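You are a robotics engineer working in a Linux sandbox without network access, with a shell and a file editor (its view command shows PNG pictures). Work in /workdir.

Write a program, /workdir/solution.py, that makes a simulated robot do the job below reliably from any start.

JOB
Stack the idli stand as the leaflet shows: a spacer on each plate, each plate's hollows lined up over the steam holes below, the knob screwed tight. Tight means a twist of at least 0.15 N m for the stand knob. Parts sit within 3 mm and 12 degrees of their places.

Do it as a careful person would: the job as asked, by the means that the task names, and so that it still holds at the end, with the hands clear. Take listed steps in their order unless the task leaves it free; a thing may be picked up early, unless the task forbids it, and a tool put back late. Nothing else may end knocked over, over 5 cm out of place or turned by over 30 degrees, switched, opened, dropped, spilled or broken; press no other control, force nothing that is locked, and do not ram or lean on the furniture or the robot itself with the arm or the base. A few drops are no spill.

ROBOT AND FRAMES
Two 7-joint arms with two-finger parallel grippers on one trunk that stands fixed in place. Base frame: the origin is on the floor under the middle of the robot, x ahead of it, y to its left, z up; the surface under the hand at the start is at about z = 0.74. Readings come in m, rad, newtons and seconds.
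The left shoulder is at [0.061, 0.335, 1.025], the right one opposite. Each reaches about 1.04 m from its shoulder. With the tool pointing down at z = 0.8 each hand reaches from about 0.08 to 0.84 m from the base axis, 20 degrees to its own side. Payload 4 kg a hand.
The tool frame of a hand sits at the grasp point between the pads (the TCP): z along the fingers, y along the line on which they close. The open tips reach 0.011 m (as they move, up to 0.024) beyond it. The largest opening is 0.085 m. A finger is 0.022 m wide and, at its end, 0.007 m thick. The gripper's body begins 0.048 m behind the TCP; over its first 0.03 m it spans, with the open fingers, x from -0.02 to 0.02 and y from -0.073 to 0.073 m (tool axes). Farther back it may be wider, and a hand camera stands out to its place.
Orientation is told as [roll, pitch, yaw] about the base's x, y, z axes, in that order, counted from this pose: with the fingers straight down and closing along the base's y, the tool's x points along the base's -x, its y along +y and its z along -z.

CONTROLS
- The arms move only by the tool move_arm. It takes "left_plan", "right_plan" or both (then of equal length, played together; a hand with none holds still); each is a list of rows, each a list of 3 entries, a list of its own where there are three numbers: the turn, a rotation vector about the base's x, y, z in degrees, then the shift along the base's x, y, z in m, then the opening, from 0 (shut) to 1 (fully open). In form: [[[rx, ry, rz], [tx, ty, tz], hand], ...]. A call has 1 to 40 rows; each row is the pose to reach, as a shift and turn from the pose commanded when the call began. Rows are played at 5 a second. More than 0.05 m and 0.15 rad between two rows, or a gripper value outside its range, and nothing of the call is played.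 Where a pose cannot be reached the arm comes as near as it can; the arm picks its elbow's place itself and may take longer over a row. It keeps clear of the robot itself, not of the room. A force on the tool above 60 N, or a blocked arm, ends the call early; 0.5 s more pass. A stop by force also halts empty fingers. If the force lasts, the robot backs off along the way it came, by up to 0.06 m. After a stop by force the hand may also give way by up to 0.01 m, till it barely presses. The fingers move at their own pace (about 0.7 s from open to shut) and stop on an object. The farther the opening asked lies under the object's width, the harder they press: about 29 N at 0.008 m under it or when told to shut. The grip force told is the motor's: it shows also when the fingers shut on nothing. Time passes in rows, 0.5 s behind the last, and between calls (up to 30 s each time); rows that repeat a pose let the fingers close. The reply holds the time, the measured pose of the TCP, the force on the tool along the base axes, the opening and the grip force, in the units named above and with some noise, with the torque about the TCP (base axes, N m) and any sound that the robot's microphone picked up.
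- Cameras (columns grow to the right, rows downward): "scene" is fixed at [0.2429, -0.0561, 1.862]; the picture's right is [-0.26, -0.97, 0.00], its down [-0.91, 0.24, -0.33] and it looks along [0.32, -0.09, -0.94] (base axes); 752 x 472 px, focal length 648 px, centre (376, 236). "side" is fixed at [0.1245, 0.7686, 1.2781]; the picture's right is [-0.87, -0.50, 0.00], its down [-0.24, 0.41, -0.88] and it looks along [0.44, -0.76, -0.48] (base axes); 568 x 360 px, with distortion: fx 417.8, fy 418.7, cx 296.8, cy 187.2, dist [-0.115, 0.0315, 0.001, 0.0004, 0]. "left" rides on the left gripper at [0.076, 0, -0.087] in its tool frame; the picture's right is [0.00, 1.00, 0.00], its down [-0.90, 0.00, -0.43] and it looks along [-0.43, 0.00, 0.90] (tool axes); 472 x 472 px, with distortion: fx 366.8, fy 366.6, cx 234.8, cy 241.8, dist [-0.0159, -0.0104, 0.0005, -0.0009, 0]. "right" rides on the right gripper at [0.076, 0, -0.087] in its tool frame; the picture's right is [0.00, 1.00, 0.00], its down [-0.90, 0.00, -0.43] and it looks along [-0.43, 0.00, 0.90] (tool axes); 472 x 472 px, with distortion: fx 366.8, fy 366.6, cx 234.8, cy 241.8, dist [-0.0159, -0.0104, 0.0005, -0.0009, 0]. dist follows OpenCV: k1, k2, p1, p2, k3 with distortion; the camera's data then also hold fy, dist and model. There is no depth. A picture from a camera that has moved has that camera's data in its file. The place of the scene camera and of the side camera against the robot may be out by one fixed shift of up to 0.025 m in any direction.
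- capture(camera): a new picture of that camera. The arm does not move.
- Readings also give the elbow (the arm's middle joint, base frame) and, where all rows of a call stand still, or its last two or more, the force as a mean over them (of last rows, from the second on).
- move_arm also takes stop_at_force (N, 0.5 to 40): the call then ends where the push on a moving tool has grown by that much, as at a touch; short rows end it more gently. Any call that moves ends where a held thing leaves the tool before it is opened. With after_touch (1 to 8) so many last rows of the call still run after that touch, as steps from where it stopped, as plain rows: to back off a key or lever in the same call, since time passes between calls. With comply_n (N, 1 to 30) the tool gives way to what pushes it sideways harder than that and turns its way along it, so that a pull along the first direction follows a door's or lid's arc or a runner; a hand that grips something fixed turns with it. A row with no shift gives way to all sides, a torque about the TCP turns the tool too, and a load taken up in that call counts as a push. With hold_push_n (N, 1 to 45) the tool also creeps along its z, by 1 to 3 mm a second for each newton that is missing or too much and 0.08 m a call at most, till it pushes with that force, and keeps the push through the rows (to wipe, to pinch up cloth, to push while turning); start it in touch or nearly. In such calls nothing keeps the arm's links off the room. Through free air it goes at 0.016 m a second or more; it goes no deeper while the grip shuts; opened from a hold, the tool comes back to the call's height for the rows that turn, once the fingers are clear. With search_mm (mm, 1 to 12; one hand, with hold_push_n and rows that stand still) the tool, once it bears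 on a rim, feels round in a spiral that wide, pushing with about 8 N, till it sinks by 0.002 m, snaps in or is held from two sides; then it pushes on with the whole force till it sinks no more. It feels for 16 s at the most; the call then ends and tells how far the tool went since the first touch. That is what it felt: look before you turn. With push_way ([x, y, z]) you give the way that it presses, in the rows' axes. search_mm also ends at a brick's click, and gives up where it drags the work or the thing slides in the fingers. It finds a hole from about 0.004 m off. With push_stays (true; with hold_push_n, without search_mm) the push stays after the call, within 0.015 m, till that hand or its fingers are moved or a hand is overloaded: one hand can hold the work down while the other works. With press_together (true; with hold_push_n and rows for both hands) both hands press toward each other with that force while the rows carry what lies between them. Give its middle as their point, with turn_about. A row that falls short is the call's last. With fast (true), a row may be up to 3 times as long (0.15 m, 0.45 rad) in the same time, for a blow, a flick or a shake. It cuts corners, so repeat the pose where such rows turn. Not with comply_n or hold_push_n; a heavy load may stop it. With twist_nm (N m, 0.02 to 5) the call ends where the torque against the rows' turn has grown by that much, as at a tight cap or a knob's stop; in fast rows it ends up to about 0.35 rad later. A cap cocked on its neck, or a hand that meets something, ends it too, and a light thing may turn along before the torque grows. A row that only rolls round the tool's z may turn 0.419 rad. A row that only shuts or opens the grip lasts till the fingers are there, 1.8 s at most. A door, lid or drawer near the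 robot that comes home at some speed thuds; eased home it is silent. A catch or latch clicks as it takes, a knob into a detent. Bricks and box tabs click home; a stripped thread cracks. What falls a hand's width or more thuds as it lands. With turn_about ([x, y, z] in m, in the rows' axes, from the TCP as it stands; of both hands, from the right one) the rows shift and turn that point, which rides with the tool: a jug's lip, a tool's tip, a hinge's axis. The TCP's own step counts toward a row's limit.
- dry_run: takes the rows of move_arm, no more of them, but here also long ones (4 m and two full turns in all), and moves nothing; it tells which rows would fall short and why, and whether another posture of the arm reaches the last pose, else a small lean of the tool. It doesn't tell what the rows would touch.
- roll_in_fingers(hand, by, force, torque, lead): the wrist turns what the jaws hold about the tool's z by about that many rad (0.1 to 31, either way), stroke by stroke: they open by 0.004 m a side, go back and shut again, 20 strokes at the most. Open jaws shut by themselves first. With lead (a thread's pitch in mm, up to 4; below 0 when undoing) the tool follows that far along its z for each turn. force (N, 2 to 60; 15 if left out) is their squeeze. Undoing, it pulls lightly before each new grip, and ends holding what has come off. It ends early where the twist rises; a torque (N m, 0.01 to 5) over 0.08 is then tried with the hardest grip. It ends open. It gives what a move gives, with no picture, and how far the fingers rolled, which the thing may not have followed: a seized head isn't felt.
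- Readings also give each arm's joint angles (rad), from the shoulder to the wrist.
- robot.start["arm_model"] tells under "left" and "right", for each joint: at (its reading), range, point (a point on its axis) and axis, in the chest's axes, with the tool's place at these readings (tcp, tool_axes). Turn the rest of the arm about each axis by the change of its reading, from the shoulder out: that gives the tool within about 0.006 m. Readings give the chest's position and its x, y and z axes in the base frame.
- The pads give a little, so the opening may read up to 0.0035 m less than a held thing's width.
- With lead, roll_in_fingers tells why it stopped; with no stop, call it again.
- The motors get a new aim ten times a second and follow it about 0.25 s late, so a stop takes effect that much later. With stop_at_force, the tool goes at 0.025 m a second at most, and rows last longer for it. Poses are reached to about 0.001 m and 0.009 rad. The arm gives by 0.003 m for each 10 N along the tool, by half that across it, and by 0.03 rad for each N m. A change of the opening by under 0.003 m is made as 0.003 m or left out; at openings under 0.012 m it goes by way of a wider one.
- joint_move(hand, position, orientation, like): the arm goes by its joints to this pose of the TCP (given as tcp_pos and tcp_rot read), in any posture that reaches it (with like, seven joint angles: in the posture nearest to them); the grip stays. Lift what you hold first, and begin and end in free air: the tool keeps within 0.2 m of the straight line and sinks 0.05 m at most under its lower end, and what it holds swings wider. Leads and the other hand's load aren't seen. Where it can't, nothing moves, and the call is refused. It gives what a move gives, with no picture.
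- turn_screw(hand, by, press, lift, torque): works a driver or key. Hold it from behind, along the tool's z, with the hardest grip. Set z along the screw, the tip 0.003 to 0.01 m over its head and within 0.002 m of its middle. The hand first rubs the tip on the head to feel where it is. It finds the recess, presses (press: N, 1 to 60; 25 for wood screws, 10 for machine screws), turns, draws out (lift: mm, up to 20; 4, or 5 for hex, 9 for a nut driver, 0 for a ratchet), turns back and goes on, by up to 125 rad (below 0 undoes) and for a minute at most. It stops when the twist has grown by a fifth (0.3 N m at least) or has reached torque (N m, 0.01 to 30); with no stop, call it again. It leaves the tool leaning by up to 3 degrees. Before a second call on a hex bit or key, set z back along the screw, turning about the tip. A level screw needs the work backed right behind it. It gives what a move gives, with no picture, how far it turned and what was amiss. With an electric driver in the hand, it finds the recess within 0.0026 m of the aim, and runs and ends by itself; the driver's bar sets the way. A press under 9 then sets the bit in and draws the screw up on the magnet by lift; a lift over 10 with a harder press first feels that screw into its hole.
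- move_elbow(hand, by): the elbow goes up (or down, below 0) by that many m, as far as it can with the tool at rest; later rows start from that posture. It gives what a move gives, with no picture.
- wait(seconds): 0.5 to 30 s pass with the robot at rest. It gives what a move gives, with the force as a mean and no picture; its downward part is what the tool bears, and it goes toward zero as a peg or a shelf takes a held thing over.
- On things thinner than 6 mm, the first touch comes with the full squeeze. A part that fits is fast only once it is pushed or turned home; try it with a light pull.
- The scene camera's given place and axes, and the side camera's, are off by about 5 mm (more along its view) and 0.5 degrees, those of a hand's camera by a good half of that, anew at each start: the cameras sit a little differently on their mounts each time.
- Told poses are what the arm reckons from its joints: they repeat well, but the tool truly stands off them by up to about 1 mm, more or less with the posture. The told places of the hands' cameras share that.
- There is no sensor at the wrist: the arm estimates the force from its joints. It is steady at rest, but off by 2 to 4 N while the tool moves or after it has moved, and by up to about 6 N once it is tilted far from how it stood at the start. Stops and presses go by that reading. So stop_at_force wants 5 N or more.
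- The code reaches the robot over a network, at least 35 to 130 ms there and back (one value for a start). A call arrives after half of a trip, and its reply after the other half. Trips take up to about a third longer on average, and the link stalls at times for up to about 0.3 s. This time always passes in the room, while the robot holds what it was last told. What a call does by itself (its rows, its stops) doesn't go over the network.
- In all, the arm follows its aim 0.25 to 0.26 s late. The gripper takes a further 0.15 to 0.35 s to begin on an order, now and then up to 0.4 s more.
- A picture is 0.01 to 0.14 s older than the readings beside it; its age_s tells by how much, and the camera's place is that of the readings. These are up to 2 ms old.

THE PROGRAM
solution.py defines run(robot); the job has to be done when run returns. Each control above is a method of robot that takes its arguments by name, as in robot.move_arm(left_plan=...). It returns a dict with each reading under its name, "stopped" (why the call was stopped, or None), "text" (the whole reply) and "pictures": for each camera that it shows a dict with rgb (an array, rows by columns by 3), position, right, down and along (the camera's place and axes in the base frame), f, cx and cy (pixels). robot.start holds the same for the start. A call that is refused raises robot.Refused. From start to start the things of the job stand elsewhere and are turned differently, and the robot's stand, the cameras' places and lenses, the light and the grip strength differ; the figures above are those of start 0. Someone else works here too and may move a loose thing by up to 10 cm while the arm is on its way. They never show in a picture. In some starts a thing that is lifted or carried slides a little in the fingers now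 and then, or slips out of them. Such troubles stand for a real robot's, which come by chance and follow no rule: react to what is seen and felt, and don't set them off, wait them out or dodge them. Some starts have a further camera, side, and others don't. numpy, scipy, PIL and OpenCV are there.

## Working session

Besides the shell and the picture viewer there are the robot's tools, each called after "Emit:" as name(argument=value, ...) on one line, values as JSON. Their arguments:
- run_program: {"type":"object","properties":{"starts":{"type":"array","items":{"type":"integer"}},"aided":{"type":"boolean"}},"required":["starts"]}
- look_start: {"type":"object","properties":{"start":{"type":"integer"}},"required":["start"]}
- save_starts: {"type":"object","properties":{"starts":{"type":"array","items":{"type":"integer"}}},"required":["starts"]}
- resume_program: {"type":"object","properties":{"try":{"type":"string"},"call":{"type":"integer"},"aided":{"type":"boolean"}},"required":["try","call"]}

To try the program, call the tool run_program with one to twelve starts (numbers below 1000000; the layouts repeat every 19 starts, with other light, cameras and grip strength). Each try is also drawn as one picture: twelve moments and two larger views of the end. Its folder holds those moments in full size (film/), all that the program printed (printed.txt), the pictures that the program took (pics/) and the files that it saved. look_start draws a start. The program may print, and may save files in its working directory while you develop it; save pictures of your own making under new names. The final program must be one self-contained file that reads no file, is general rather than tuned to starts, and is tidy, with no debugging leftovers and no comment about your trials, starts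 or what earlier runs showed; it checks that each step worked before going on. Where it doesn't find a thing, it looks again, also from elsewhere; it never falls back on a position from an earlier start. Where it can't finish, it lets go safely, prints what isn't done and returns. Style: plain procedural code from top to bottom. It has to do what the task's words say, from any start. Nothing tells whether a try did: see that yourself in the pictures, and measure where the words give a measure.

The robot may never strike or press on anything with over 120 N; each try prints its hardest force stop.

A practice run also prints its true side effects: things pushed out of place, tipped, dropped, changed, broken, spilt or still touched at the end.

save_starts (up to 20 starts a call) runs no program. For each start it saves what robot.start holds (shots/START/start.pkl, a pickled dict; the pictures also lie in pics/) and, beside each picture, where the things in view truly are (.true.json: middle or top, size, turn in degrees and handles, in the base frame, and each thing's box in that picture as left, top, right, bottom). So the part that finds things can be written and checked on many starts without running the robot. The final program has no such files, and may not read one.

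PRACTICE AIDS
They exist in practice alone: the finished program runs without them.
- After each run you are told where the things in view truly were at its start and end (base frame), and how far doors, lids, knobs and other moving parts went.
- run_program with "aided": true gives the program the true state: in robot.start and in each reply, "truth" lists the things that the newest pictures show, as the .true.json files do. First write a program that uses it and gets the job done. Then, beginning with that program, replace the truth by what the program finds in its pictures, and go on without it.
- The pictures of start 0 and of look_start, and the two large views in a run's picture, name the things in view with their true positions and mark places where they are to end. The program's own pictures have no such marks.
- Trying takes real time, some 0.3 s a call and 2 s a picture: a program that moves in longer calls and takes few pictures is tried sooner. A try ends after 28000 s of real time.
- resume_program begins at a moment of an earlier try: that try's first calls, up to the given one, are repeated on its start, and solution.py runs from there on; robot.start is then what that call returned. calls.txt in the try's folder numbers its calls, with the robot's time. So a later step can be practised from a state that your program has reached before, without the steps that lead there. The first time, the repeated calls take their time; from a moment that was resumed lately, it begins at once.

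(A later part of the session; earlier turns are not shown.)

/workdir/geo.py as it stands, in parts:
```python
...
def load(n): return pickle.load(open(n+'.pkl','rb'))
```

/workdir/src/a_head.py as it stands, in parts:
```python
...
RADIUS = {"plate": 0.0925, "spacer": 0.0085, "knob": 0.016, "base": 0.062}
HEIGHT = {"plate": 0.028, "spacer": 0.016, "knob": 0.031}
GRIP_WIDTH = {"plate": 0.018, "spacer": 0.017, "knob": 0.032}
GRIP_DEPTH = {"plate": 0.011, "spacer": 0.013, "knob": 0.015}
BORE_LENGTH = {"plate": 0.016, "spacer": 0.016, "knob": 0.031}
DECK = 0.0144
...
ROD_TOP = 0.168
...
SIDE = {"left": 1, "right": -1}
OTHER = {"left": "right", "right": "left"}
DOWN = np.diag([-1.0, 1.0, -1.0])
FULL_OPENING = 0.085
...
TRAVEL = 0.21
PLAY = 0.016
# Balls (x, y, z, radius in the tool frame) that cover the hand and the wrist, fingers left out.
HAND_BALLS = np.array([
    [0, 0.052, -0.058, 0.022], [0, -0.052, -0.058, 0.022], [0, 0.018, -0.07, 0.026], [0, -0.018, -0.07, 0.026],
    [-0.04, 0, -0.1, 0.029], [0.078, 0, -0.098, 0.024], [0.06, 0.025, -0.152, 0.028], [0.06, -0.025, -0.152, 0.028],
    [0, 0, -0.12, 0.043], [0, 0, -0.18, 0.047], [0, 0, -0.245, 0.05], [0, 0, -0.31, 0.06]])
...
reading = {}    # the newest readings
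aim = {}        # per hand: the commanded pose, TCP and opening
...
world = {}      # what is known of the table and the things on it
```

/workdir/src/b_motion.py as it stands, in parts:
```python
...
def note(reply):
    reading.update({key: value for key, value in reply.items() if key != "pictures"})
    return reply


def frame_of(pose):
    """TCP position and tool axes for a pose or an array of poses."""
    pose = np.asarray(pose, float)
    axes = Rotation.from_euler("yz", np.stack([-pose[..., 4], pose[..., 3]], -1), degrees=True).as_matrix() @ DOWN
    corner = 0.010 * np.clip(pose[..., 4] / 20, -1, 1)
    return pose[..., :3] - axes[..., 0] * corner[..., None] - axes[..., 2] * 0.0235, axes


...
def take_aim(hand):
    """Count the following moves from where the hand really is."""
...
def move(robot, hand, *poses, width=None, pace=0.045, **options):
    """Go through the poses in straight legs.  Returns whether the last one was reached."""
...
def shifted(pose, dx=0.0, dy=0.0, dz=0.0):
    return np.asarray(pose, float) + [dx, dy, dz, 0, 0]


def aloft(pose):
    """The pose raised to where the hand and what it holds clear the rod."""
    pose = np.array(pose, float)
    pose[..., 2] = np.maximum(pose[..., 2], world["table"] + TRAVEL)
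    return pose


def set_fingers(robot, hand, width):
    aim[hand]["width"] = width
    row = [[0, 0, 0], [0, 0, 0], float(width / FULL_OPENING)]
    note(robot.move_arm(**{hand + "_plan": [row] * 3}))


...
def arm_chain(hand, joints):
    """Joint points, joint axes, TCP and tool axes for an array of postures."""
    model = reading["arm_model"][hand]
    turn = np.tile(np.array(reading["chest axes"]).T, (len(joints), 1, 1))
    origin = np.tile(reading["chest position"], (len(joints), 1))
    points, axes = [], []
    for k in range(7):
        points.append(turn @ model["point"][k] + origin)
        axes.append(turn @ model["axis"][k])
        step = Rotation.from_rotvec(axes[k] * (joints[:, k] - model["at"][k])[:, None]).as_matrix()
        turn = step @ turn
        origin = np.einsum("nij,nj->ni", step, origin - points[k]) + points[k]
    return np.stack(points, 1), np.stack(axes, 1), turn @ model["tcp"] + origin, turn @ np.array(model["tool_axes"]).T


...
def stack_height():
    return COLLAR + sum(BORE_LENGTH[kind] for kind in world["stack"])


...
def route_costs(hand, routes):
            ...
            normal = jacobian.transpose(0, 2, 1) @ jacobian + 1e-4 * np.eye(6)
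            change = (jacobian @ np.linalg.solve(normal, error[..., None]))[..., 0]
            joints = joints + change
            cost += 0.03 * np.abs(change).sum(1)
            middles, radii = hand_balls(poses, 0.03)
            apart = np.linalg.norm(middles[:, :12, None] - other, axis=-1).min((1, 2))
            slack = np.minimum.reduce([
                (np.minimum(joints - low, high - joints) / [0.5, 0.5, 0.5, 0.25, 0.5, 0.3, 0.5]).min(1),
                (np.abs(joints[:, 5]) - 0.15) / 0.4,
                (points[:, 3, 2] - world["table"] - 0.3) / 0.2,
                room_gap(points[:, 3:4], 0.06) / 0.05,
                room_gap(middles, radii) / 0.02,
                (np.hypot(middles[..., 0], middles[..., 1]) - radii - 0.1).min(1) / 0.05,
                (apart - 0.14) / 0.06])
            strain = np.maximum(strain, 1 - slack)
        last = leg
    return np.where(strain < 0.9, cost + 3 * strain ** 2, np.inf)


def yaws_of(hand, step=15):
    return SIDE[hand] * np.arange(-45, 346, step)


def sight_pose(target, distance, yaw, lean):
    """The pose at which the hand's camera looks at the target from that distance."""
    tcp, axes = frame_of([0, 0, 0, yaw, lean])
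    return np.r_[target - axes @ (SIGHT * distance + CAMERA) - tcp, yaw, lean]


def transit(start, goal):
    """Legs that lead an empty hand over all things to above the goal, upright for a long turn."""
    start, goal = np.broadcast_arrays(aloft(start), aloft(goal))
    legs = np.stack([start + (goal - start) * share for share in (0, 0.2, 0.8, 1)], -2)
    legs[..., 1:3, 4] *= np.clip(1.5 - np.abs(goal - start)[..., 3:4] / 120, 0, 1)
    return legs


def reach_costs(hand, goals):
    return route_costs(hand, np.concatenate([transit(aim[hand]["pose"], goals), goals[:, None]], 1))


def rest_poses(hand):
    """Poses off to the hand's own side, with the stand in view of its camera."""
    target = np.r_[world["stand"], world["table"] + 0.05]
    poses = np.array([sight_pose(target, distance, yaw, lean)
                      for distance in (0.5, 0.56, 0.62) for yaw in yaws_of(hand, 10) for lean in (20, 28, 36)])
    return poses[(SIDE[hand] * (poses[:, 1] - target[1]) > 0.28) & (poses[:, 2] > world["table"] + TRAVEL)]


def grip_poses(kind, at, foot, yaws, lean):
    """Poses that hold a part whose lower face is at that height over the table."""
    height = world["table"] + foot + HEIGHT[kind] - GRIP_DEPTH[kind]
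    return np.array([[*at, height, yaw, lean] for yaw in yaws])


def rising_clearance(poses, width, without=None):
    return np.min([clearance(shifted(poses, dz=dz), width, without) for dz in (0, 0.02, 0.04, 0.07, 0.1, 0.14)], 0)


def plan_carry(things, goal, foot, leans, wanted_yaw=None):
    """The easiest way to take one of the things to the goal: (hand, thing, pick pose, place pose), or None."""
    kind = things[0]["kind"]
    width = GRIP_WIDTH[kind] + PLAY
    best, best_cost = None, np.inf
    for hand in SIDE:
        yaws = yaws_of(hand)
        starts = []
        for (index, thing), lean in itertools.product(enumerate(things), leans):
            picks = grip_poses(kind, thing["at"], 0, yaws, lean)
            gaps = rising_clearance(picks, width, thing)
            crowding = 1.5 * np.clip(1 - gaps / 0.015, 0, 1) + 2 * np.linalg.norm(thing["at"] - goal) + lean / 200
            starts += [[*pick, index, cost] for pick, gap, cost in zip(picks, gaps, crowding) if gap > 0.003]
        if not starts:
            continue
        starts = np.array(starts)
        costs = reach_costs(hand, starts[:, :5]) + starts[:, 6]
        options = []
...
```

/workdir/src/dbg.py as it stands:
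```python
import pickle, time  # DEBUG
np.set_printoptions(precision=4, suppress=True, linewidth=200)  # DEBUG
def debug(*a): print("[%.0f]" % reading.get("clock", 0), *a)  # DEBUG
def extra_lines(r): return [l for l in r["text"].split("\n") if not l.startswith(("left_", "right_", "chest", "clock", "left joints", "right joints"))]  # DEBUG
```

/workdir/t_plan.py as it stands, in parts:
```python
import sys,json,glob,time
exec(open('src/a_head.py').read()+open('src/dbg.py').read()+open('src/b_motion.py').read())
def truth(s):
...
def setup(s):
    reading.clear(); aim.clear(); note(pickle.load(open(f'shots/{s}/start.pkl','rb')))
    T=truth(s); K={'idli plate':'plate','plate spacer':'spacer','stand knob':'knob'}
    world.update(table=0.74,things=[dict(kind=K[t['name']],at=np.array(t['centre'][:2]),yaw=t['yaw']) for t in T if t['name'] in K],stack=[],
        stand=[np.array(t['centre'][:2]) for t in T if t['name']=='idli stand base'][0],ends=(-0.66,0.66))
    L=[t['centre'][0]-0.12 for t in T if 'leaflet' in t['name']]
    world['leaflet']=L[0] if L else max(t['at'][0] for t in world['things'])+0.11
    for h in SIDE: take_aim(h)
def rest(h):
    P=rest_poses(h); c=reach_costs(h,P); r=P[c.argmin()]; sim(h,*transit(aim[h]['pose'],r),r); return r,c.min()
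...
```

```bash
cd /workdir && python - <<'E'
s=open('src/a_head.py').read()
s=s.replace('''    [-0.04, 0, -0.1, 0.029], [0.078, 0, -0.098, 0.024],''','''    [-0.038, 0, -0.097, 0.021], [0.078, 0, -0.098, 0.024],''')
open('src/a_head.py','w').write(s)
s=open('src/b_motion.py').read()
s=s.replace('''                (np.abs(joints[:, 5]) - 0.15) / 0.4,
''','''                (joints[:, 3] - 0.3) / 0.5,
                (np.abs(joints[:, 5]) - 0.15) / 0.4,
''')
open('src/b_motion.py','w').write(s)
import pickle
r=pickle.load(open('shots/0/start.pkl','rb')); print(r['arm_model']['left']['range'])
E
python t_plan.py
```

```text
[[-3.05433, 3.05433], [-2.19911, 2.19911], [-3.05433, 3.05433], [0.03491, 2.53073], [-3.05433, 3.05433], [-2.04204, 2.04204], [-3.05433, 3.05433]]
START 0 [ 0.679 -0.045] l285/285/37 r285(0.1) | NO PLAN spacer r-285/-301/25 r-285(0.1) | l225/285/25 r285(0.1) | r-270/-295/25 r-285(0.1) | l315/315/15 r285(0.3) | l330/284/25 r285(0.1) | r-270/-300/15 r-285(0.1) | NO PLAN knob 6
START 1 [ 0.638 -0.058] l270/270/37 r275(0.1) | r-240/-270/37 r-285(0.1) | r-300/-253/25 r-275(0.1) | l255/285/25 r285(0.1) | r-255/-252/25 r-275(0.1) | l240/300/15 r285(0.1) | l300/299/15 r285(0.1) | l240/300/15 r285(0.1) | r-255/-255/0 r-275(0.2) | 7
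START 2 [ 0.663 -0.085] l285/285/37 r275(0.1) | NO PLAN spacer r-285/-296/25 r-285(0.1) | r-270/-270/25 r-285(0.1) | r-270/-272/25 r-285(0.1) | l225/285/25 r285(0.1) | l270/283/25 r285(0.1) | r-255/-285/15 r-285(0.1) | r-285/-285/0 r-285(0.5) | 7
START 3 [ 0.495 -0.038] r-270/-240/37 r-265(0.1) | NO PLAN spacer l255/217/25 r255(0.1) | r-210/-240/25 r-265(0.1) | r-270/-201/25 r-255(0.1) | r-240/-210/15 r-255(0.1) | l270/171/0 r255(0.1) | l255/285/15 r285(0.1) | l225/225/0 r265(0.1) | 6
START 4 [ 0.552 -0.046] r-270/-240/37 r-265(0.1) | l30/30/37 r265(0.3) | l270/240/25 r255(0.1) | r-225/-225/25 r-265(0.1) | r-240/-219/25 r-265(0.1) | l255/255/0 r265(0.1) | l210/249/15 r265(0.1) | r-270/-270/0 r-305(0.1) | l270/270/0 r305(0.1) | 7
START 5 [ 0.641 -0.041] l285/285/37 r285(0.1) | NO PLAN spacer r-285/-298/25 r-285(0.1) | l255/285/25 r285(0.1) | l225/291/25 r285(0.1) | l255/285/15 r285(0.1) | r-315/-263/15 r-285(0.1) | r-255/-285/15 r-285(0.1) | r-285/-285/0 r-275(0.4) | 6
START 6 [0.47  0.007] NO PLAN plate l225/225/37 r255(0.1) | r-240/-210/25 r-255(0.1) | l240/210/25 r255(0.1) | r-195/-243/25 r-265(0.1) | l210/180/15 r255(0.1) | l225/246/15 r265(0.1) | r-255/-195/0 r-255(0.1) | l75/105/0 r255(0.1) | 6
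START 7 [0.578 0.058] l270/270/37 r275(0.1) | l240/270/37 r285(0.1) | r-240/-265/25 r-265(0.1) | r-225/-255/25 r-265(0.1) | l270/235/25 r265(0.1) | l195/225/0 r265(0.1) | r-225/-262/15 r-275(0.1) | r-225/-255/15 r-275(0.1) | NO PLAN knob 6
START 8 [0.51 0.  ] NO PLAN plate NO PLAN spacer r-240/-240/25 r-265(0.1) | r-180/-210/25 r-255(0.1) | r-225/-218/25 r-255(0.1) | l60/90/0 r255(0.2) | l210/242/15 r275(0.1) | NO PLAN spacer l210/180/0 r255(0.1) | 5
START 9 [0.66 0.05] r-285/-285/37 r-285(0.1) | l240/270/37 r275(0.1) | l270/291/25 r285(0.1) | r-255/-285/25 r-285(0.1) | r-255/-275/25 r-275(0.1) | l270/270/15 r285(0.1) | l300/314/15 r305(0.1) | l30/30/37 r295(0.3) | l240/270/0 r285(0.9) | 5
START 10 [ 0.472 -0.012] NO PLAN plate NO PLAN spacer l210/210/25 r255(0.1) | l30/30/25 r255(0.2) | l285/272/37 r285(0.1) | l225/225/25 r255(0.1) | NO PLAN plate NO PLAN spacer NO PLAN knob 4
START 11 [0.603 0.06 ] r-270/-270/37 r-275(0.1) | NO PLAN spacer l270/270/25 r285(0.1) | r-225/-255/25 r-265(0.1) | l300/246/25 r265(0.1) | r0/0/15 r-285(0.3) | r-270/-277/15 r-285(0.1) | r-30/-30/37 r-295(0.4) | NO PLAN knob 5
START 12 [ 0.716 -0.043] r-285/-285/37 r-285(0.1) | l255/285/37 r285(0.1) | l285/294/31 r285(0.1) | r-240/-300/25 r-305(0.1) | l255/303/25 r285(0.1) | r-255/-285/25 r-285(0.1) | r-240/-301/25 r-305(0.1) | r-225/-285/25 r-285(0.1) | NO PLAN knob 6
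START 13 [0.581 0.053] l270/270/37 r275(0.1) | NO PLAN spacer r-240/-250/25 r-265(0.1) | l30/30/25 r265(0.2) | l255/244/25 r265(0.1) | l195/225/0 r265(0.1) | r-255/-252/15 r-275(0.1) | r-45/-15/15 r-275(0.2) | l195/195/0 r265(0.1) | 6
START 14 [ 0.56 -0.1 ] l255/255/37 r265(0.1) | NO PLAN spacer r-255/-262/25 r-275(0.1) | r-225/-255/25 r-275(0.1) | r-255/-263/25 r-275(0.1) | r-180/-210/0 r-265(0.1) | l270/259/15 r275(0.1) | l255/255/15 r265(0.1) | r0/-30/0 r-265(0.2) | 6
START 15 [0.534 0.007] NO PLAN plate NO PLAN spacer r-240/-240/25 r-265(0.1) | r-75/-45/25 r-255(0.2) | l240/225/25 r255(0.1) | l180/210/0 r265(0.1) | r-255/-185/0 r-255(0.1) | l15/15/31 r265(0.2) | l240/240/0 r275(0.1) | 6
START 16 [0.445 0.002] r-255/-225/37 r-255(0.1) | NO PLAN spacer l240/218/25 r255(0.1) | l60/60/25 r255(0.2) | l210/182/25 r255(0.1) | r-210/-210/15 r-255(0.1) | r-255/-185/0 r-255(0.1) | l15/15/25 r255(0.2) | NO PLAN knob 5
START 17 [0.544 0.038] r-270/-240/37 r-255(0.1) | l45/45/37 r265(0.2) | r-210/-237/25 r-255(0.1) | r-210/-240/25 r-265(0.1) | l285/221/25 r265(0.1) | l225/225/15 r265(0.1) | r-15/-27/0 r-255(0.2) | NO PLAN spacer r-180/-210/0 r-255(0.1) | 6
START 18 [ 0.566 -0.096] r-285/-255/37 r-275(0.1) | r-225/-255/37 r-275(0.1) | l225/275/25 r285(0.1) | l45/15/25 r275(0.3) | r-255/-236/25 r-265(0.1) | r-180/-210/0 r-265(0.1) | l240/271/15 r275(0.1) | r-195/-225/0 r-275(0.1) | r-150/-120/0 r-265(0.1) | 7
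```

```bash
cd /workdir && cat > t_dbg.py <<'E'
exec(open('t_plan.py').read().split("if __name__")[0])
debug=lambda *a: None
for s,kind,stack in ((6,'plate',[]),(0,'spacer',['plate']),(0,'knob',['plate','spacer']*4),(10,'plate',[])):
    setup(s)
    for h in SIDE: rest(h)
    world['stack']=stack; print(s,kind,world['leaflet'],world['stand'])
    foot=stack_height()-(HEIGHT[kind]-BORE_LENGTH[kind]); lean=0 if kind=='knob' else 37
    y=yaws_of('left',30); P=grip_poses(kind,world['stand'],foot,y,lean); print(y)
    print(' place',(1000*rising_clearance(P,GRIP_WIDTH[kind]+PLAY)).round())
    for h in SIDE: print('   ',h,reach_costs(h,P*[1,1,1,SIDE[h],1]).round(1))
    for t in world['things']:
        if t['kind']==kind:
            P=grip_poses(kind,t['at'],0,y,lean); print(' pick',t['at'],(1000*rising_clearance(P,GRIP_WIDTH[kind]+PLAY,t)).round())
            for h in SIDE: print('   ',h,reach_costs(h,P*[1,1,1,SIDE[h],1]).round(1))
E
python t_dbg.py
```

```text
6 plate 0.696 [0.47  0.007]
[-45 -15  15  45  75 105 135 165 195 225 255 285 315 345]
 place [9. 9. 9. 9. 9. 9. 9. 9. 9. 9. 9. 9. 9. 9.]
    left [inf 0.3 0.3 0.3 1.6 inf inf inf 0.8 0.1 0.1 inf inf inf]
    right [inf 0.4 0.3 0.2 0.6 inf inf inf 1.3 0.1 0.1 1.  inf inf]
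 pick [0.582 0.199] [86. 78. 83. 44. 41. 39. 22. -1. -1. 22. 64. 58. 86. 78.]
    left [inf inf 0.3 0.3 0.2 1.8 inf inf inf 0.6 0.1 0.1 inf inf]
    right [inf inf inf inf inf inf inf inf inf inf 0.4 0.3 inf inf]
 pick [ 0.55 -0.2 ] [55. 74. 40. 28. 42. 64. 50. 27. 27. 50. 76. 43. 55. 74.]
    left [inf inf inf inf inf inf inf inf inf inf inf inf inf inf]
    right [inf inf 0.4 0.3 0.2 0.4 inf inf inf 0.2 0.1 0.1 0.3 inf]
 pick [0.388 0.448] [ 76. 114.  93.  87.  44.  45.  53.  38.  79.  76.  26.  26.  76. 114.]
    left [inf inf inf inf 0.9 0.2 0.2 0.1 0.2 0.1 0.1 0.1 0.2 inf]
    right [inf inf inf inf inf inf inf inf inf inf inf inf inf inf]
 pick [ 0.387 -0.358] [ 88. 106. 111. 120. 110. 106.  87.  74.  40.  28.  42.  74.  88. 106.]
    left [inf inf inf inf inf inf inf inf inf inf inf inf inf inf]
    right [inf inf inf inf 0.3 0.2 0.2 0.1 0.1 0.1 0.1 0.1 inf inf]
0 spacer 0.82 [ 0.679 -0.045]
[-45 -15  15  45  75 105 135 165 195 225 255 285 315 345]
 place [9. 9. 9. 9. 9. 9. 9. 9. 9. 9. 9. 9. 9. 9.]
    left [inf 2.  2.5 inf inf inf inf inf inf inf 2.2 0.1 1.5 inf]
    right [1.  0.4 0.4 1.2 inf inf inf inf inf inf 0.7 0.1 inf inf]
 pick [ 0.539 -0.175] [23. 64. 49. 46. 24. 30. 13. 13. -2. -3.  2. 28. 23. 64.]
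    left [inf 0.5 1.  inf inf inf inf inf inf inf 0.2 1.1 inf inf]
    right [1.4 0.4 0.3 0.3 0.3 2.5 inf inf inf 0.3 0.1 1.  inf inf]
 pick [0.575 0.027] [ 15.  13.   6.  -4.  -9.  -9. -26.  -8.  -9.  -9.   0.   8.  15.  13.]
    left [inf inf 0.3 0.3 0.8 inf inf inf inf 0.5 0.1 0.1 inf inf]
    right [0.8 0.4 0.4 0.7 inf inf inf inf inf 1.6 0.2 2.3 inf inf]
 pick [ 0.532 -0.283] [45. 53. 42. 32. 15. 13. 13. 13. 13. 13. 24. 30. 45. 53.]
    left [inf inf inf inf inf inf inf inf inf inf 0.6 0.6 inf inf]
    right [inf 0.9 0.5 0.3 0.3 0.6 inf inf inf 0.3 0.1 0.1 inf inf]
 pick [ 0.456 -0.057] [ 59.  81. 102.  79.  68.  35.  23.   3.  -1.  24.   5.  52.  59.  81.]
    left [inf 0.4 0.3 0.3 1.8 inf inf inf 1.6 0.1 0.1 1.1 inf inf]
    right [0.9 0.4 0.3 0.3 1.  inf inf inf 0.4 0.1 0.1 inf inf inf]
0 knob 0.82 [ 0.679 -0.045]
[-45 -15  15  45  75 105 135 165 195 225 255 285 315 345]
 place [21. 21. 21. 21. 21. 21. 21. 21. 21. 21. 21. 21. 21. 21.]
    left [inf inf inf inf inf inf inf inf inf inf inf inf inf inf]
    right [inf inf inf inf inf inf inf inf inf inf inf inf inf inf]
 pick [0.509 0.081] [61. 57. 44. 39. 41. 42. 19. 26. 44. 39. 41. 51. 61. 57.]
    left [inf 0.3 0.3 0.2 0.2 0.2 0.2 0.1 0.1 0.1 0.1 0.1 0.3 inf]
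    right [1.1 0.9 0.7 0.5 0.4 0.3 0.2 0.2 0.2 0.2 0.2 0.6 inf inf]
10 plate 0.713 [ 0.472 -0.012]
[-45 -15  15  45  75 105 135 165 195 225 255 285 315 345]
 place [9. 9. 9. 9. 9. 9. 9. 9. 9. 9. 9. 9. 9. 9.]
    left [inf 0.4 0.3 0.2 0.6 inf inf inf 1.5 0.1 0.1 0.6 inf inf]
    right [1.9 inf inf inf inf inf inf inf inf inf inf inf inf inf]
 pick [0.577 0.232] [27. 27. 44. 60. 75. 82. 41. 18. 18. 41. 62. 52. 27. 27.]
    left [inf inf 0.8 0.3 0.2 0.3 inf inf inf 1.2 0.1 0.1 0.2 inf]
    right [inf inf inf inf inf inf inf inf inf inf inf inf inf inf]
 pick [ 0.605 -0.235] [57. 48. 90. 76. 58. 58. 17. -6. -6. 17. 58. 54. 57. 48.]
    left [inf inf inf inf inf inf inf inf inf inf inf 0.2 1.9 inf]
    right [inf inf inf inf inf inf inf inf inf inf inf inf inf inf]
 pick [0.398 0.325] [89. 90. 83. 78. 62. 52. 27. 27. 44. 60. 75. 82. 89. 90.]
    left [inf inf inf inf 0.3 0.2 0.2 0.1 0.1 0.1 0.1 0.1 inf inf]
    right [inf inf inf inf inf inf inf inf inf inf inf inf inf inf]
 pick [ 0.514 -0.503] [120. 138. 107.  21. -29. -29.  21.  74.  74.  76.  58.  87. 120. 138.]
    left [inf inf inf inf inf inf inf inf inf inf inf inf inf inf]
    right [inf inf inf inf inf inf inf inf inf inf inf inf inf inf]
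```

```bash
cd /workdir && cat > t_dbg.py <<'E'
exec(open('t_plan.py').read().split("if __name__")[0])
debug=lambda *a: None
for s in range(19):
    setup(s)
    out=[]
    for h in SIDE:
        P,A,t,T=arm_chain(h,np.array([reading[h+'_joint angles']]))
        if s==0: print(h,P[0],t,np.linalg.norm(np.diff(P[0],axis=0),axis=1), np.linalg.norm(P[0,5]-t[0]),np.linalg.norm(P[0,1]-P[0,3]),np.linalg.norm(P[0,5]-P[0,3]))
        L=np.linalg.norm(P[0,5]-t[0])
        out.append([np.linalg.norm(np.r_[world['stand'],z+L]-P[0,1]) for z in (0.925,0.95)])
    print(s,world['stand'],np.round(out,3).tolist(), reading['chest position'])
E
python t_dbg.py
```

```text
left [[0.0598 0.33   0.8965]
 [0.0609 0.3353 1.0249]
 [0.1416 0.3252 1.219 ]
 [0.2172 0.3041 1.4142]
 [0.3702 0.1669 1.3786]
 [0.4497 0.0994 1.3598]
 [0.4493 0.0995 1.1924]] [[0.449  0.0995 1.0503]] [0.1285 0.2105 0.2104 0.2086 0.106  0.1674] 0.3095002100061821 0.42071534422988405 0.3144943345396868
right [[ 0.06   -0.33    0.8965]
 [ 0.0558 -0.3334  1.0249]
 [ 0.1234 -0.4268  1.201 ]
 [ 0.1927 -0.512   1.3806]
 [ 0.3559 -0.3824  1.3874]
 [ 0.4403 -0.3184  1.389 ]
 [ 0.4402 -0.3184  1.2216]] [[ 0.4401 -0.3184  1.0795]] [0.1285 0.2105 0.2105 0.2085 0.1059 0.1674] 0.3095000161517849 0.42088726756507644 0.3144013479486719
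0 [ 0.679 -0.045] [[0.755, 0.763], [0.718, 0.726]] [-0.0001, -0.0, 1.0249]
1 [ 0.638 -0.058] [[0.73, 0.738], [0.676, 0.685]] [-0.0, -0.0001, 1.0251]
2 [ 0.663 -0.085] [[0.764, 0.771], [0.688, 0.696]] [-0.0, 0.0, 1.0247]
3 [ 0.495 -0.038] [[0.609, 0.618], [0.569, 0.579]] [-0.0002, -0.0001, 1.025]
4 [ 0.552 -0.046] [[0.657, 0.666], [0.609, 0.618]] [-0.0001, 0.0001, 1.0247]
5 [ 0.641 -0.041] [[0.724, 0.731], [0.686, 0.694]] [0.0001, -0.0002, 1.0249]
6 [0.47  0.007] [[0.567, 0.577], [0.574, 0.584]] [-0.0, -0.0001, 1.0247]
7 [0.578 0.058] [[0.626, 0.635], [0.684, 0.692]] [-0.0001, -0.0002, 1.0251]
8 [0.51 0.  ] [[0.6, 0.609], [0.599, 0.608]] [0.0001, 0.0001, 1.0248]
9 [0.66 0.05] [[0.698, 0.706], [0.743, 0.75]] [0.0003, -0.0001, 1.0248]
10 [ 0.472 -0.012] [[0.578, 0.588], [0.562, 0.572]] [0.0001, -0.0001, 1.0247]
11 [0.603 0.06 ] [[0.646, 0.655], [0.703, 0.711]] [0.0, -0.0, 1.0248]
12 [ 0.716 -0.043] [[0.785, 0.792], [0.751, 0.758]] [0.0001, -0.0, 1.025]
13 [0.581 0.053] [[0.631, 0.64], [0.684, 0.692]] [-0.0001, -0.0, 1.025]
14 [ 0.56 -0.1 ] [[0.695, 0.703], [0.593, 0.603]] [0.0001, 0.0001, 1.0247]
15 [0.534 0.007] [[0.614, 0.623], [0.622, 0.631]] [0.0, 0.0001, 1.025]
16 [0.445 0.002] [[0.55, 0.56], [0.555, 0.565]] [0.0001, -0.0, 1.0249]
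17 [0.544 0.038] [[0.606, 0.615], [0.646, 0.655]] [0.0001, -0.0001, 1.0249]
18 [ 0.566 -0.096] [[0.696, 0.704], [0.6, 0.609]] [-0.0001, 0.0, 1.0248]
```

```bash
cd /workdir && python - <<'E'
s=open('src/b_motion.py').read()
s=s.replace('''        yaws = yaws_of(hand)
        starts = []
        for (index, thing), lean in itertools.product(enumerate(things), leans):
''','''        yaws = yaws_of(hand)
        starts = []
        for (index, thing), lean in itertools.product(enumerate(things), leans):
''')
s=s.replace('''    best, best_cost = None, np.inf
    for hand in SIDE:
''','''    leans = [lean for lean in leans
             if rising_clearance(grip_poses(kind, goal, foot, yaws_of("left"), lean), width, things[0]).max() > 0.005]
    best, best_cost = None, np.inf
    for hand in SIDE:
''')
s=s.replace('return np.where(strain < 0.9,','return np.where(strain < 1,')
open('src/b_motion.py','w').write(s)
E
python t_plan.py 10 | head -30;  python t_plan.py
```

```text
START 10 [ 0.472 -0.012]         rest left [  0.5475   0.2697   1.0211 255.      28.    ] 0.20470591254183246 [-0.017   0.5625  0.2545  1.214  -0.5572  1.6345 -1.0225]
        rest right [ 0.1705 -0.3135  1.0356 45.     36.    ] 2.268667341273543 [ 0.7223 -1.1384  0.325   2.3277  0.1254  1.3149 -2.8379]
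      plan plate 0.86 ('left', array([  0.577,   0.232,   0.757, 255.   ,  37.   ]), array([  0.472,  -0.012,   0.773, 225.   ,  37.   ]))
      [-0.07  1.    0.16  1.37 -0.76  1.22 -0.69] [ 0.37  0.99  0.03  1.32 -0.64  1.22 -0.79]
l255/225/37 r255(0.1) |       plan spacer 1.03 ('left', array([  0.337,  -0.227,   0.743, 240.   ,  37.   ]), array([  0.472,  -0.012,   0.787, 240.   ,  37.   ]))
      [ 0.73  0.98 -0.13  1.51 -0.89  0.68 -1.13] [ 0.33  0.88  0.    1.52 -0.76  1.03 -0.88]
l240/240/37 r265(0.1) |       plan plate 1.04 ('left', array([  0.398,   0.325,   0.757, 225.   ,  25.   ]), array([  0.472,  -0.012,   0.805, 224.   ,  25.   ]))
      [-0.11  0.74  0.13  1.89 -0.39  0.94 -0.25] [ 0.47  0.85  0.02  1.38 -0.48  1.12 -0.97]
l225/224/25 r255(0.1) |       plan spacer 0.8 ('left', array([ 0.321, -0.047,  0.743, 30.   , 25.   ]), array([ 0.472, -0.012,  0.819, 30.   , 25.   ]))
      [ 1.01  0.85 -0.37  1.78  0.93  0.92  0.62] [ 0.7   0.76 -0.38  1.6   0.87  1.    1.07]
l30/30/25 r255(0.2) |       plan plate 1.06 ('left', array([  0.605,  -0.235,   0.757, 285.   ,  37.   ]), array([  0.472,  -0.012,   0.837, 271.   ,  37.   ]))
      [ 0.68  1.09  0.06  1.13 -0.9   0.56 -1.81] [ 0.32  0.64 -0.04  1.88 -1.06  0.67 -1.06]
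l285/271/37 r285(0.1) |       plan spacer inf None
NO PLAN spacer       plan plate 4.43 ('right', array([  0.514,  -0.503,   0.757, -30.   ,   0.   ]), array([ 0.472, -0.012,  0.869, 89.   ,  0.   ]))
      [ 0.18  0.93  0.92  1.73 -0.89  0.96 -2.56] [ 0.99  0.68  0.57  1.49 -0.39  1.09 -1.93]
r-30/89/0 r45(0.5) |       plan spacer inf None
NO PLAN spacer       plan knob inf None
NO PLAN knob 3
START 0 [ 0.679 -0.045] l285/285/37 r285(0.1) | r-255/-285/37 r-285(0.1) | r-285/-301/25 r-285(0.1) | l225/285/25 r285(0.1) | r-270/-295/25 r-285(0.1) | l315/315/15 r285(0.3) | l330/284/25 r285(0.1) | r-270/-300/15 r-285(0.1) | NO PLAN knob 7
START 1 [ 0.638 -0.058] l270/270/37 r275(0.1) | r-240/-270/37 r-285(0.1) | r-300/-253/25 r-275(0.1) | l255/285/25 r285(0.1) | r-255/-252/25 r-275(0.1) | l240/300/15 r285(0.1) | l300/299/15 r285(0.1) | l240/300/15 r285(0.1) | r-255/-255/0 r-275(0.2) | 7
START 2 [ 0.663 -0.085] l285/285/37 r275(0.1) | r-270/-270/37 r-285(0.1) | r-285/-296/25 r-285(0.1) | l255/285/25 r285(0.1) | r-270/-272/25 r-285(0.1) | l225/285/25 r285(0.1) | l270/283/25 r285(0.1) | r-255/-285/15 r-285(0.1) | r-285/-285/0 r-285(0.5) | 7
START 3 [ 0.495 -0.038] l240/240/37 r255(0.1) | r-225/-255/37 r-265(0.1) | r-240/-262/25 r-265(0.1) | r-210/-240/25 r-265(0.1) | r-270/-208/25 r-255(0.1) | r-240/-210/15 r-255(0.1) | l270/254/0 r285(0.1) | l255/285/15 r285(0.1) | l225/225/0 r265(0.1) | 7
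START 4 [ 0.552 -0.046] r-270/-240/37 r-265(0.1) | r-210/-240/37 r-265(0.1) | l270/240/25 r255(0.1) | r-45/-45/31 r-265(0.2) | r-240/-219/25 r-265(0.1) | l255/255/0 r275(0.1) | l270/219/0 r255(0.1) | r-210/-180/0 r-265(0.1) | l270/270/0 r305(0.1) | 6
START 5 [ 0.641 -0.041] l285/285/37 r285(0.1) | l240/270/37 r275(0.1) | r-285/-298/25 r-285(0.1) | l240/270/25 r275(0.1) | l225/291/25 r285(0.1) | l30/0/15 r305(0.4) | r-315/-263/15 r-285(0.1) | r-255/-285/15 r-285(0.1) | r-285/-285/0 r-275(0.4) | 6
START 6 [0.47  0.007] r-240/-210/37 r-255(0.1) | l225/225/37 r255(0.1) | l240/196/25 r255(0.1) | l240/210/25 r255(0.1) | r-210/-213/25 r-255(0.1) | l210/180/15 r255(0.1) | l225/201/15 r255(0.1) | r-255/-195/0 r-255(0.1) | l75/105/0 r255(0.1) | 6
START 7 [0.578 0.058] l270/270/37 r275(0.1) | l225/255/37 r275(0.1) | r-240/-265/25 r-265(0.1) | r-225/-255/25 r-265(0.1) | l270/235/25 r265(0.1) | l195/225/0 r265(0.1) | r-225/-262/15 r-275(0.1) | r-225/-255/15 r-275(0.1) | NO PLAN knob 7
START 8 [0.51 0.  ] r-240/-240/37 r-265(0.1) | r-225/-255/37 r-265(0.1) | l240/252/25 r265(0.1) | l210/240/25 r265(0.1) | l210/242/25 r265(0.1) | r-180/-210/0 r-255(0.1) | r-225/-218/15 r-255(0.1) | NO PLAN spacer l210/180/0 r255(0.1) | 6
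START 9 [0.66 0.05] r-285/-285/37 r-285(0.1) | l240/270/37 r275(0.1) | l270/291/25 r285(0.1) | r-255/-285/25 r-285(0.1) | r-255/-275/25 r-275(0.1) | l270/270/15 r285(0.1) | l300/314/15 r305(0.1) | l30/30/37 r295(0.3) | l240/270/0 r285(0.9) | 6
START 10 [ 0.472 -0.012] l255/225/37 r255(0.1) | l240/240/37 r265(0.1) | l225/224/25 r255(0.1) | l30/30/25 r255(0.2) | l285/271/37 r285(0.1) | NO PLAN spacer r-30/89/0 r45(0.5) | NO PLAN spacer NO PLAN knob 3
START 11 [0.603 0.06 ] r-270/-270/37 r-275(0.1) | r-225/-255/37 r-265(0.1) | l270/270/25 r285(0.1) | l15/15/25 r275(0.3) | l300/246/25 r265(0.1) | r-210/-270/15 r-275(0.1) | r-270/-277/15 r-285(0.1) | r-30/-30/37 r-295(0.4) | NO PLAN knob 6
START 12 [ 0.716 -0.043] r-285/-285/37 r-285(0.1) | r-255/-285/37 r-285(0.1) | l300/309/25 r305(0.1) | r-240/-300/25 r-305(0.1) | r-270/-286/25 r-285(0.1) | r-240/-300/25 r-305(0.1) | l300/303/25 r285(0.1) | r-225/-285/25 r-285(0.1) | NO PLAN knob 6
START 13 [0.581 0.053] r-255/-255/37 r-265(0.1) | r-225/-255/37 r-265(0.1) | l255/265/25 r275(0.1) | l30/30/25 r265(0.2) | l225/269/25 r275(0.1) | l195/225/0 r265(0.1) | r-240/-272/15 r-275(0.1) | r-45/-15/15 r-275(0.2) | l195/195/0 r265(0.1) | 6
START 14 [ 0.56 -0.1 ] l255/255/37 r265(0.1) | r-240/-270/37 r-285(0.1) | r-270/-277/25 r-275(0.1) | l240/270/25 r285(0.1) | r-255/-263/25 r-275(0.1) | l195/255/15 r275(0.1) | l270/259/15 r275(0.1) | l255/255/15 r265(0.1) | r0/-30/0 r-265(0.2) | 6
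START 15 [0.534 0.007] l255/255/37 r275(0.1) | l225/255/37 r275(0.1) | r-240/-257/25 r-265(0.1) | l240/240/25 r265(0.1) | l195/253/25 r265(0.1) | r-210/-240/15 r-265(0.1) | r-270/-217/0 r-255(0.1) | l15/15/31 r265(0.2) | l240/240/0 r275(0.1) | 6
START 16 [0.445 0.002] r-255/-225/37 r-255(0.1) | l45/45/37 r255(0.2) | l240/218/25 r255(0.1) | r-225/-225/25 r-255(0.1) | l210/182/25 r255(0.1) | r-210/-240/0 r-255(0.1) | r-270/-200/0 r-255(0.1) | l15/15/25 r255(0.2) | NO PLAN knob 5
START 17 [0.544 0.038] l240/240/37 r265(0.1) | r-240/-240/37 r-255(0.1) | r-195/-252/25 r-265(0.1) | r-30/-30/25 r-255(0.2) | l255/251/25 r275(0.1) | l240/210/15 r265(0.1) | r-15/-57/0 r-255(0.2) | NO PLAN spacer r-180/-210/0 r-255(0.1) | 5
START 18 [ 0.566 -0.096] r-285/-255/37 r-275(0.1) | r-225/-255/37 r-275(0.1) | l225/275/25 r285(0.1) | l45/15/25 r275(0.3) | r-255/-236/25 r-265(0.1) | r-180/-210/0 r-265(0.1) | l240/271/15 r275(0.1) | r-195/-225/0 r-275(0.1) | r-150/-120/0 r-265(0.1) | 6
```

```bash
cd /workdir && cat > t_dbg.py <<'E'
exec(open('t_plan.py').read().split("if __name__")[0])
debug=lambda *a: None
for s in range(19):
    setup(s)
    print(s,[np.round(reading[h+'_joint angles'],2).tolist() for h in SIDE],[np.round(aim[h]['pose'],2).tolist() for h in SIDE])
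E
python t_dbg.py
```

```text
0 [[0.2, 0.4, -0.5, 1.4, 0.19, 1.4, 2.44], [-0.89, 0.58, -1.55, 1.54, 0.58, 1.59, 2.5]] [[0.45, 0.1, 1.03, 0.11, -0.0], [0.44, -0.32, 1.06, 0.11, -0.0]]
1 [[-0.07, 0.44, -0.55, 1.38, 0.23, 1.38, 2.66], [-0.5, 0.57, -1.05, 1.45, 0.5, 1.4, 2.58]] [[0.51, 0.2, 1.02, 0.0, -0.11], [0.51, -0.27, 1.0, 0.0, 0.23]]
2 [[0.2, 0.42, -0.53, 1.44, 0.22, 1.34, 2.4], [-0.79, 0.64, -1.51, 1.58, 0.64, 1.53, 2.4]] [[0.45, 0.09, 1.01, 0.17, 0.11], [0.46, -0.3, 1.02, 0.0, -0.0]]
3 [[0.39, 0.49, -0.34, 1.44, 0.17, 1.24, 2.39], [-0.87, 0.64, -1.56, 1.62, 0.64, 1.52, 2.43]] [[0.46, 0.05, 0.96, 0.0, -0.0], [0.44, -0.32, 1.02, -0.11, 0.11]]
4 [[-0.12, 0.33, -0.44, 1.43, 0.14, 1.41, 2.82], [-0.2, 0.52, -0.82, 1.39, 0.38, 1.39, 2.52]] [[0.48, 0.25, 1.04, 0.0, -0.0], [0.51, -0.19, 1.01, 0.0, -0.0]]
5 [[-0.12, 0.47, -0.65, 1.41, 0.28, 1.35, 2.61], [-0.6, 0.35, -1.29, 1.55, 0.34, 1.49, 2.45]] [[0.51, 0.2, 1.0, 0.11, 0.11], [0.41, -0.21, 1.07, 0.0, 0.11]]
6 [[-0.47, 0.42, -0.94, 1.48, 0.34, 1.42, 2.66], [-0.11, 0.5, -0.7, 1.34, 0.32, 1.41, 2.56]] [[0.48, 0.26, 1.03, 0.0, -0.0], [0.51, -0.18, 1.02, -0.11, -0.0]]
7 [[-0.51, 0.58, -1.23, 1.44, 0.54, 1.5, 2.44], [-0.03, 0.58, -0.69, 1.37, 0.37, 1.32, 2.47]] [[0.49, 0.24, 1.03, 0.11, 0.0], [0.52, -0.15, 0.97, 0.0, 0.11]]
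8 [[-0.24, 0.35, -0.56, 1.54, 0.19, 1.31, 2.79], [-0.09, 0.3, -0.7, 1.49, 0.19, 1.43, 2.53]] [[0.48, 0.26, 1.01, 0.0, -0.0], [0.43, -0.16, 1.05, 0.11, -0.0]]
9 [[-0.3, 0.26, -0.5, 1.6, 0.13, 1.31, 2.93], [0.02, 0.59, -0.68, 1.31, 0.36, 1.37, 2.46]] [[0.46, 0.3, 1.02, 0.11, 0.11], [0.53, -0.13, 0.98, 0.0, -0.0]]
10 [[0.04, 0.62, -0.67, 1.33, 0.38, 1.32, 2.44], [0.54, 0.44, 0.98, 1.48, -0.37, 1.41, -2.69]] [[0.53, 0.12, 0.96, 0.0, -0.0], [0.5, -0.37, 1.02, 0.0, 0.06]]
11 [[-0.6, 0.4, -1.0, 1.58, 0.34, 1.35, 2.69], [0.02, 0.6, -0.67, 1.34, 0.37, 1.33, 2.45]] [[0.46, 0.29, 1.01, 0.29, -0.11], [0.53, -0.13, 0.97, 0.11, -0.0]]
12 [[0.07, 0.47, -0.45, 1.32, 0.2, 1.4, 2.64], [-0.72, 0.55, -1.4, 1.47, 0.54, 1.57, 2.5]] [[0.52, 0.17, 1.01, 0.0, -0.0], [0.46, -0.29, 1.06, 0.11, 0.11]]
13 [[-0.7, 0.58, -1.32, 1.6, 0.56, 1.41, 2.46], [-0.34, 0.61, -1.07, 1.45, 0.53, 1.4, 2.4]] [[0.46, 0.28, 1.0, 0.11, -0.0], [0.5, -0.2, 0.99, -0.11, 0.11]]
14 [[0.11, 0.32, -0.52, 1.4, 0.15, 1.46, 2.52], [-0.65, 0.61, -1.42, 1.44, 0.6, 1.59, 2.42]] [[0.44, 0.14, 1.06, 0.11, -0.0], [0.47, -0.27, 1.05, 0.0, 0.11]]
15 [[-0.08, 0.57, -0.76, 1.32, 0.38, 1.4, 2.47], [-0.35, 0.48, -0.85, 1.56, 0.36, 1.28, 2.59]] [[0.52, 0.16, 1.0, 0.11, -0.11], [0.49, -0.24, 0.98, 0.11, -0.11]]
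16 [[0.23, 0.37, -0.43, 1.4, 0.15, 1.41, 2.48], [-0.77, 0.57, -1.43, 1.53, 0.56, 1.53, 2.48]] [[0.45, 0.11, 1.04, -0.11, -0.0], [0.46, -0.29, 1.04, 0.0, -0.0]]
17 [[-0.11, 0.3, -0.39, 1.43, 0.12, 1.43, 2.86], [-0.02, 0.32, -0.65, 1.5, 0.2, 1.39, 2.5]] [[0.48, 0.25, 1.05, 0.0, -0.0], [0.44, -0.15, 1.04, 0.11, 0.11]]
18 [[0.23, 0.36, -0.45, 1.31, 0.16, 1.5, 2.48], [-0.52, 0.39, -1.25, 1.56, 0.37, 1.46, 2.4]] [[0.45, 0.1, 1.07, 0.11, -0.0], [0.41, -0.2, 1.05, 0.11, -0.0]]
```

```bash
cd /workdir && df -h . | tail -1 && python - <<'E'
s=open('src/a_head.py').read()
s=s.replace('''HEIGHT = {"plate": 0.028, "spacer": 0.016, "knob": 0.031}
GRIP_WIDTH = {"plate": 0.018, "spacer": 0.017, "knob": 0.032}
GRIP_DEPTH = {"plate": 0.011, "spacer": 0.013, "knob": 0.015}
''','''HEIGHT = {"plate": 0.028, "spacer": 0.016, "knob": 0.031, "base": 0.168}
GRIP_WIDTH = {"plate": 0.018, "spacer": 0.017, "knob": 0.032, "base": 0.008}
GRIP_DEPTH = {"plate": 0.011, "spacer": 0.013, "knob": 0.022, "base": 0.035}
''')
s=s.replace('PLAY = 0.016\n','PLAY = 0.016\nPOSTURE = [0.0, 0.35, 0.0, 1.6, -0.4, 1.35, -1.2]\n')
open('src/a_head.py','w').write(s)
E
cat > src/x_aided.py <<'E'

LOG = []
def look(robot, hand, tag=""):
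    reply = note(robot.capture(camera=hand))
    p = dict(reply["pictures"][hand])
    p["png"] = cv2.imencode(".png", p.pop("rgb"))[1]
    LOG.append(dict(tag=tag, hand=hand, pic=p, truth=reply.get("truth"), stack=list(world.get("stack", [])),
                    reading={k: v for k, v in reading.items() if k not in ("text", "truth")}))
    return reply

KIND = {'idli plate': 'plate', 'plate spacer': 'spacer', 'stand knob': 'knob', 'idli stand base': 'base'}
def things_of(reply):
    t = reply["truth"]
    return t["things"] if isinstance(t, dict) else t

def show(reply):
    for t in things_of(reply):
        if t["name"] in KIND and np.linalg.norm(np.array(t["centre"][:2]) - world["stand"]) < 0.08:
            debug("     ", KIND[t["name"]], t["centre"], t["yaw"], t["tilt"], t["foot_top_z"])

def unfold(robot, hand):
    take_aim(hand)
    move(robot, hand, [*aim[hand]["pose"][:2], 1.06, *aim[hand]["pose"][3:]])
    pose = np.array([0.46, SIDE[hand] * 0.36, 1.08, SIDE[hand] * 270, 0])
    tcp, axes = frame_of(pose)
    r = note(robot.joint_move(hand=hand, position=tcp.tolist(), orientation=Rotation.from_matrix(axes @ DOWN).as_euler("xyz").tolist(), like=POSTURE))
    aim[hand]["pose"] = pose
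    take_aim(hand)
    debug(hand, reading[hand + "_joint angles"], aim[hand]["pose"], extra_lines(r))

def travel(robot, hand, goal, **kw):
    return move(robot, hand, *transit(aim[hand]["pose"], goal), goal, **kw)

def rest(robot, hand):
    poses = rest_poses(hand)
    travel(robot, hand, poses[reach_costs(hand, poses).argmin()], width=FULL_OPENING)

def survey(robot):
    seen = []
    for hand in SIDE:
        for y, lean in ((0.46, -20), (0.36, 0), (0.2, 0), (0.04, 0)):
            move(robot, hand, [0.52, SIDE[hand] * y, 1.1, SIDE[hand] * 270, lean])
            for t in things_of(look(robot, hand, "survey")):
                if not any(t["name"] == u["name"] and np.linalg.norm(np.subtract(t["centre"], u["centre"])) < 0.01 for u in seen):
                    seen.append(t)
        move(robot, hand, [0.46, SIDE[hand] * 0.4, 1.08, SIDE[hand] * 270, 0])
    world["things"] = [dict(kind=KIND[t["name"]], at=np.array(t["centre"][:2]), yaw=t["yaw"]) for t in seen if t["name"] in KIND and "base" not in t["name"]]
    world["stand"] = [np.array(t["centre"][:2]) for t in seen if "base" in t["name"]][0]
    L = [t["centre"][0] - 0.11 for t in seen if "leaflet" in t["name"]]
    world["leaflet"] = L[0] if L else max(t["at"][0] for t in world["things"]) + 0.11
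    world["ends"] = (-0.62, 0.66)
    debug(world)

def update(thing, reply):
    c = [t for t in things_of(reply) if KIND.get(t["name"]) == thing["kind"] and t["foot_top_z"][0] < 0.745]
    if not c: return
    t = min(c, key=lambda t: np.linalg.norm(np.array(t["centre"][:2]) - thing["at"]))
    d = np.linalg.norm(np.array(t["centre"][:2]) - thing["at"])
    if d > 0.002: debug("MOVED?", thing, t)

def calib_views(robot, hand):
    plates = [t for t in world["things"] if t["kind"] == "plate"]
    p = min(plates, key=lambda t: np.linalg.norm(t["at"] - [0.5, SIDE[hand] * 0.25]))
    for yaw, lean, d in ((270, -15, 0.33), (270, 25, 0.36), (190, 0, 0.33), (100, 0, 0.33)):
        goal = sight_pose(np.r_[p["at"], 0.755], d, SIDE[hand] * yaw, lean)
        travel(robot, hand, goal)
        look(robot, hand, "calib")

def carry(robot, kind, offset=(0, 0)):
    things = [t for t in world["things"] if t["kind"] == kind]
    foot = stack_height() - (HEIGHT[kind] - BORE_LENGTH[kind])
    plan = plan_carry(things, world["stand"], foot, (0,) if kind == "knob" else (0, 15, 25, 31, 37),
                      world["top_yaw"] + 45 if kind == "plate" and world["stack"] else None)
    if plan is None:
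        return None
    hand, thing, pick, place = plan
    travel(robot, hand, shifted(pick, dz=0.1), width=GRIP_WIDTH[kind] + PLAY)
    update(thing, look(robot, hand, "high " + kind))
    move(robot, hand, shifted(pick, dz=0.035))
    update(thing, look(robot, hand, "low " + kind))
    move(robot, hand, pick, pace=0.005, stop_at_force=6)
    set_fingers(robot, hand, GRIP_WIDTH[kind] - 0.012)
    debug("gripped", reading[hand + "_width"], reading[hand + "_grip_force"], reading[hand + "_ft_force"])
    look(robot, hand, "held " + kind)
    move(robot, hand, shifted(pick, dz=0.03), pace=0.015)
    place = shifted(place, *offset)
    over = shifted(place, dz=ROD_TOP - stack_height() + 0.005)
    if kind == "knob":
        move(robot, hand, shifted(over, *(pick - over)[:2], 0.005), shifted(over, dz=0.005), over)
    else:
        move(robot, hand, aloft(pick), aloft(place), over)
    look(robot, OTHER[hand], "watch " + kind)
    show(look(robot, hand, "over " + kind))
    world["things"] = [t for t in world["things"] if t is not thing]
    if kind == "knob":
        return hand
    ok = move(robot, hand, shifted(over, dz=-0.014), pace=0.0015, stop_at_force=6)
    debug("threaded", offset, ok, aim[hand]["pose"] - over, reading[hand + "_ft_force"])
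    if ok:
        ok = move(robot, hand, shifted(place, dz=0.006), pace=0.005, stop_at_force=6)
        ok = move(robot, hand, shifted(place, dz=-0.006), pace=0.0015, stop_at_force=6)
        debug("seat", ok, aim[hand]["pose"] - place, reading[hand + "_ft_force"])
    show(look(robot, hand, "seat " + kind))
    set_fingers(robot, hand, GRIP_WIDTH[kind] + PLAY)
    if kind == "plate":
        world["top_yaw"] = thing["yaw"] + place[3] - pick[3]
    world["stack"].append(kind)
    back = shifted(place, *(-0.07 * frame_of(place)[1][:, 2]))
    move(robot, hand, shifted(place, dz=0.003), back, aloft(back), pace=0.025)
    r = look(robot, hand, "back " + kind)
    show(r)
    world["stand"] = [np.array(t["centre"][:2]) for t in things_of(r) if "base" in t["name"]][0]
    move(robot, hand, sight_pose(np.r_[world["stand"], 0.74 + stack_height()], 0.3, place[3], -10), width=FULL_OPENING)
    look(robot, hand, "top " + kind)
    rest(robot, hand)
    return hand

def run(robot):
    note(robot.start)
    world.update(table=0.74, stack=[])
    try:
        for hand in SIDE: take_aim(hand)
        for hand in SIDE: unfold(robot, hand)
        survey(robot)
        for hand in SIDE:
            calib_views(robot, hand)
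            for yaw, lean in ((270, -10), (200, 10)):
                travel(robot, hand, sight_pose(np.r_[world["stand"], 0.76], 0.36, SIDE[hand] * yaw, lean)); look(robot, hand, "base")
            rest(robot, hand)
        for k, kind in enumerate(["plate", "spacer"] * 4):
            off = [0, 0, 0.0015, 0.0015, 0.002, 0.002, 0.0025, 0.0025][k]
            if carry(robot, kind, (off, 0)) is None: return
        hand = carry(robot, "knob")
        ok = move(robot, hand, shifted(aim[hand]["pose"], dz=-0.012), pace=0.001, stop_at_force=5)
        debug("knob down", ok, aim[hand]["pose"], reading[hand + "_ft_force"])
        show(look(robot, hand, "knob on"))
        for k in range(4):
            r = note(robot.roll_in_fingers(hand=hand, by=25, force=15, torque=0.2, lead=1.25))
            debug(reading[hand + "_tcp_pos"], reading[hand + "_tcp_rot"], reading[hand + "_torque"], reading[hand + "_ft_force"], r["stopped"], extra_lines(r))
            show(look(robot, hand, "knob roll"))
            if r["stopped"]: break
    finally:
        pickle.dump(LOG, open("log.pkl", "wb"))
E
cat src/a_head.py src/dbg.py src/b_motion.py src/x_aided.py > solution.py; python -c "import solution"
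```

```text
/dev/vda        252G  1.6G   80G   2% /
```

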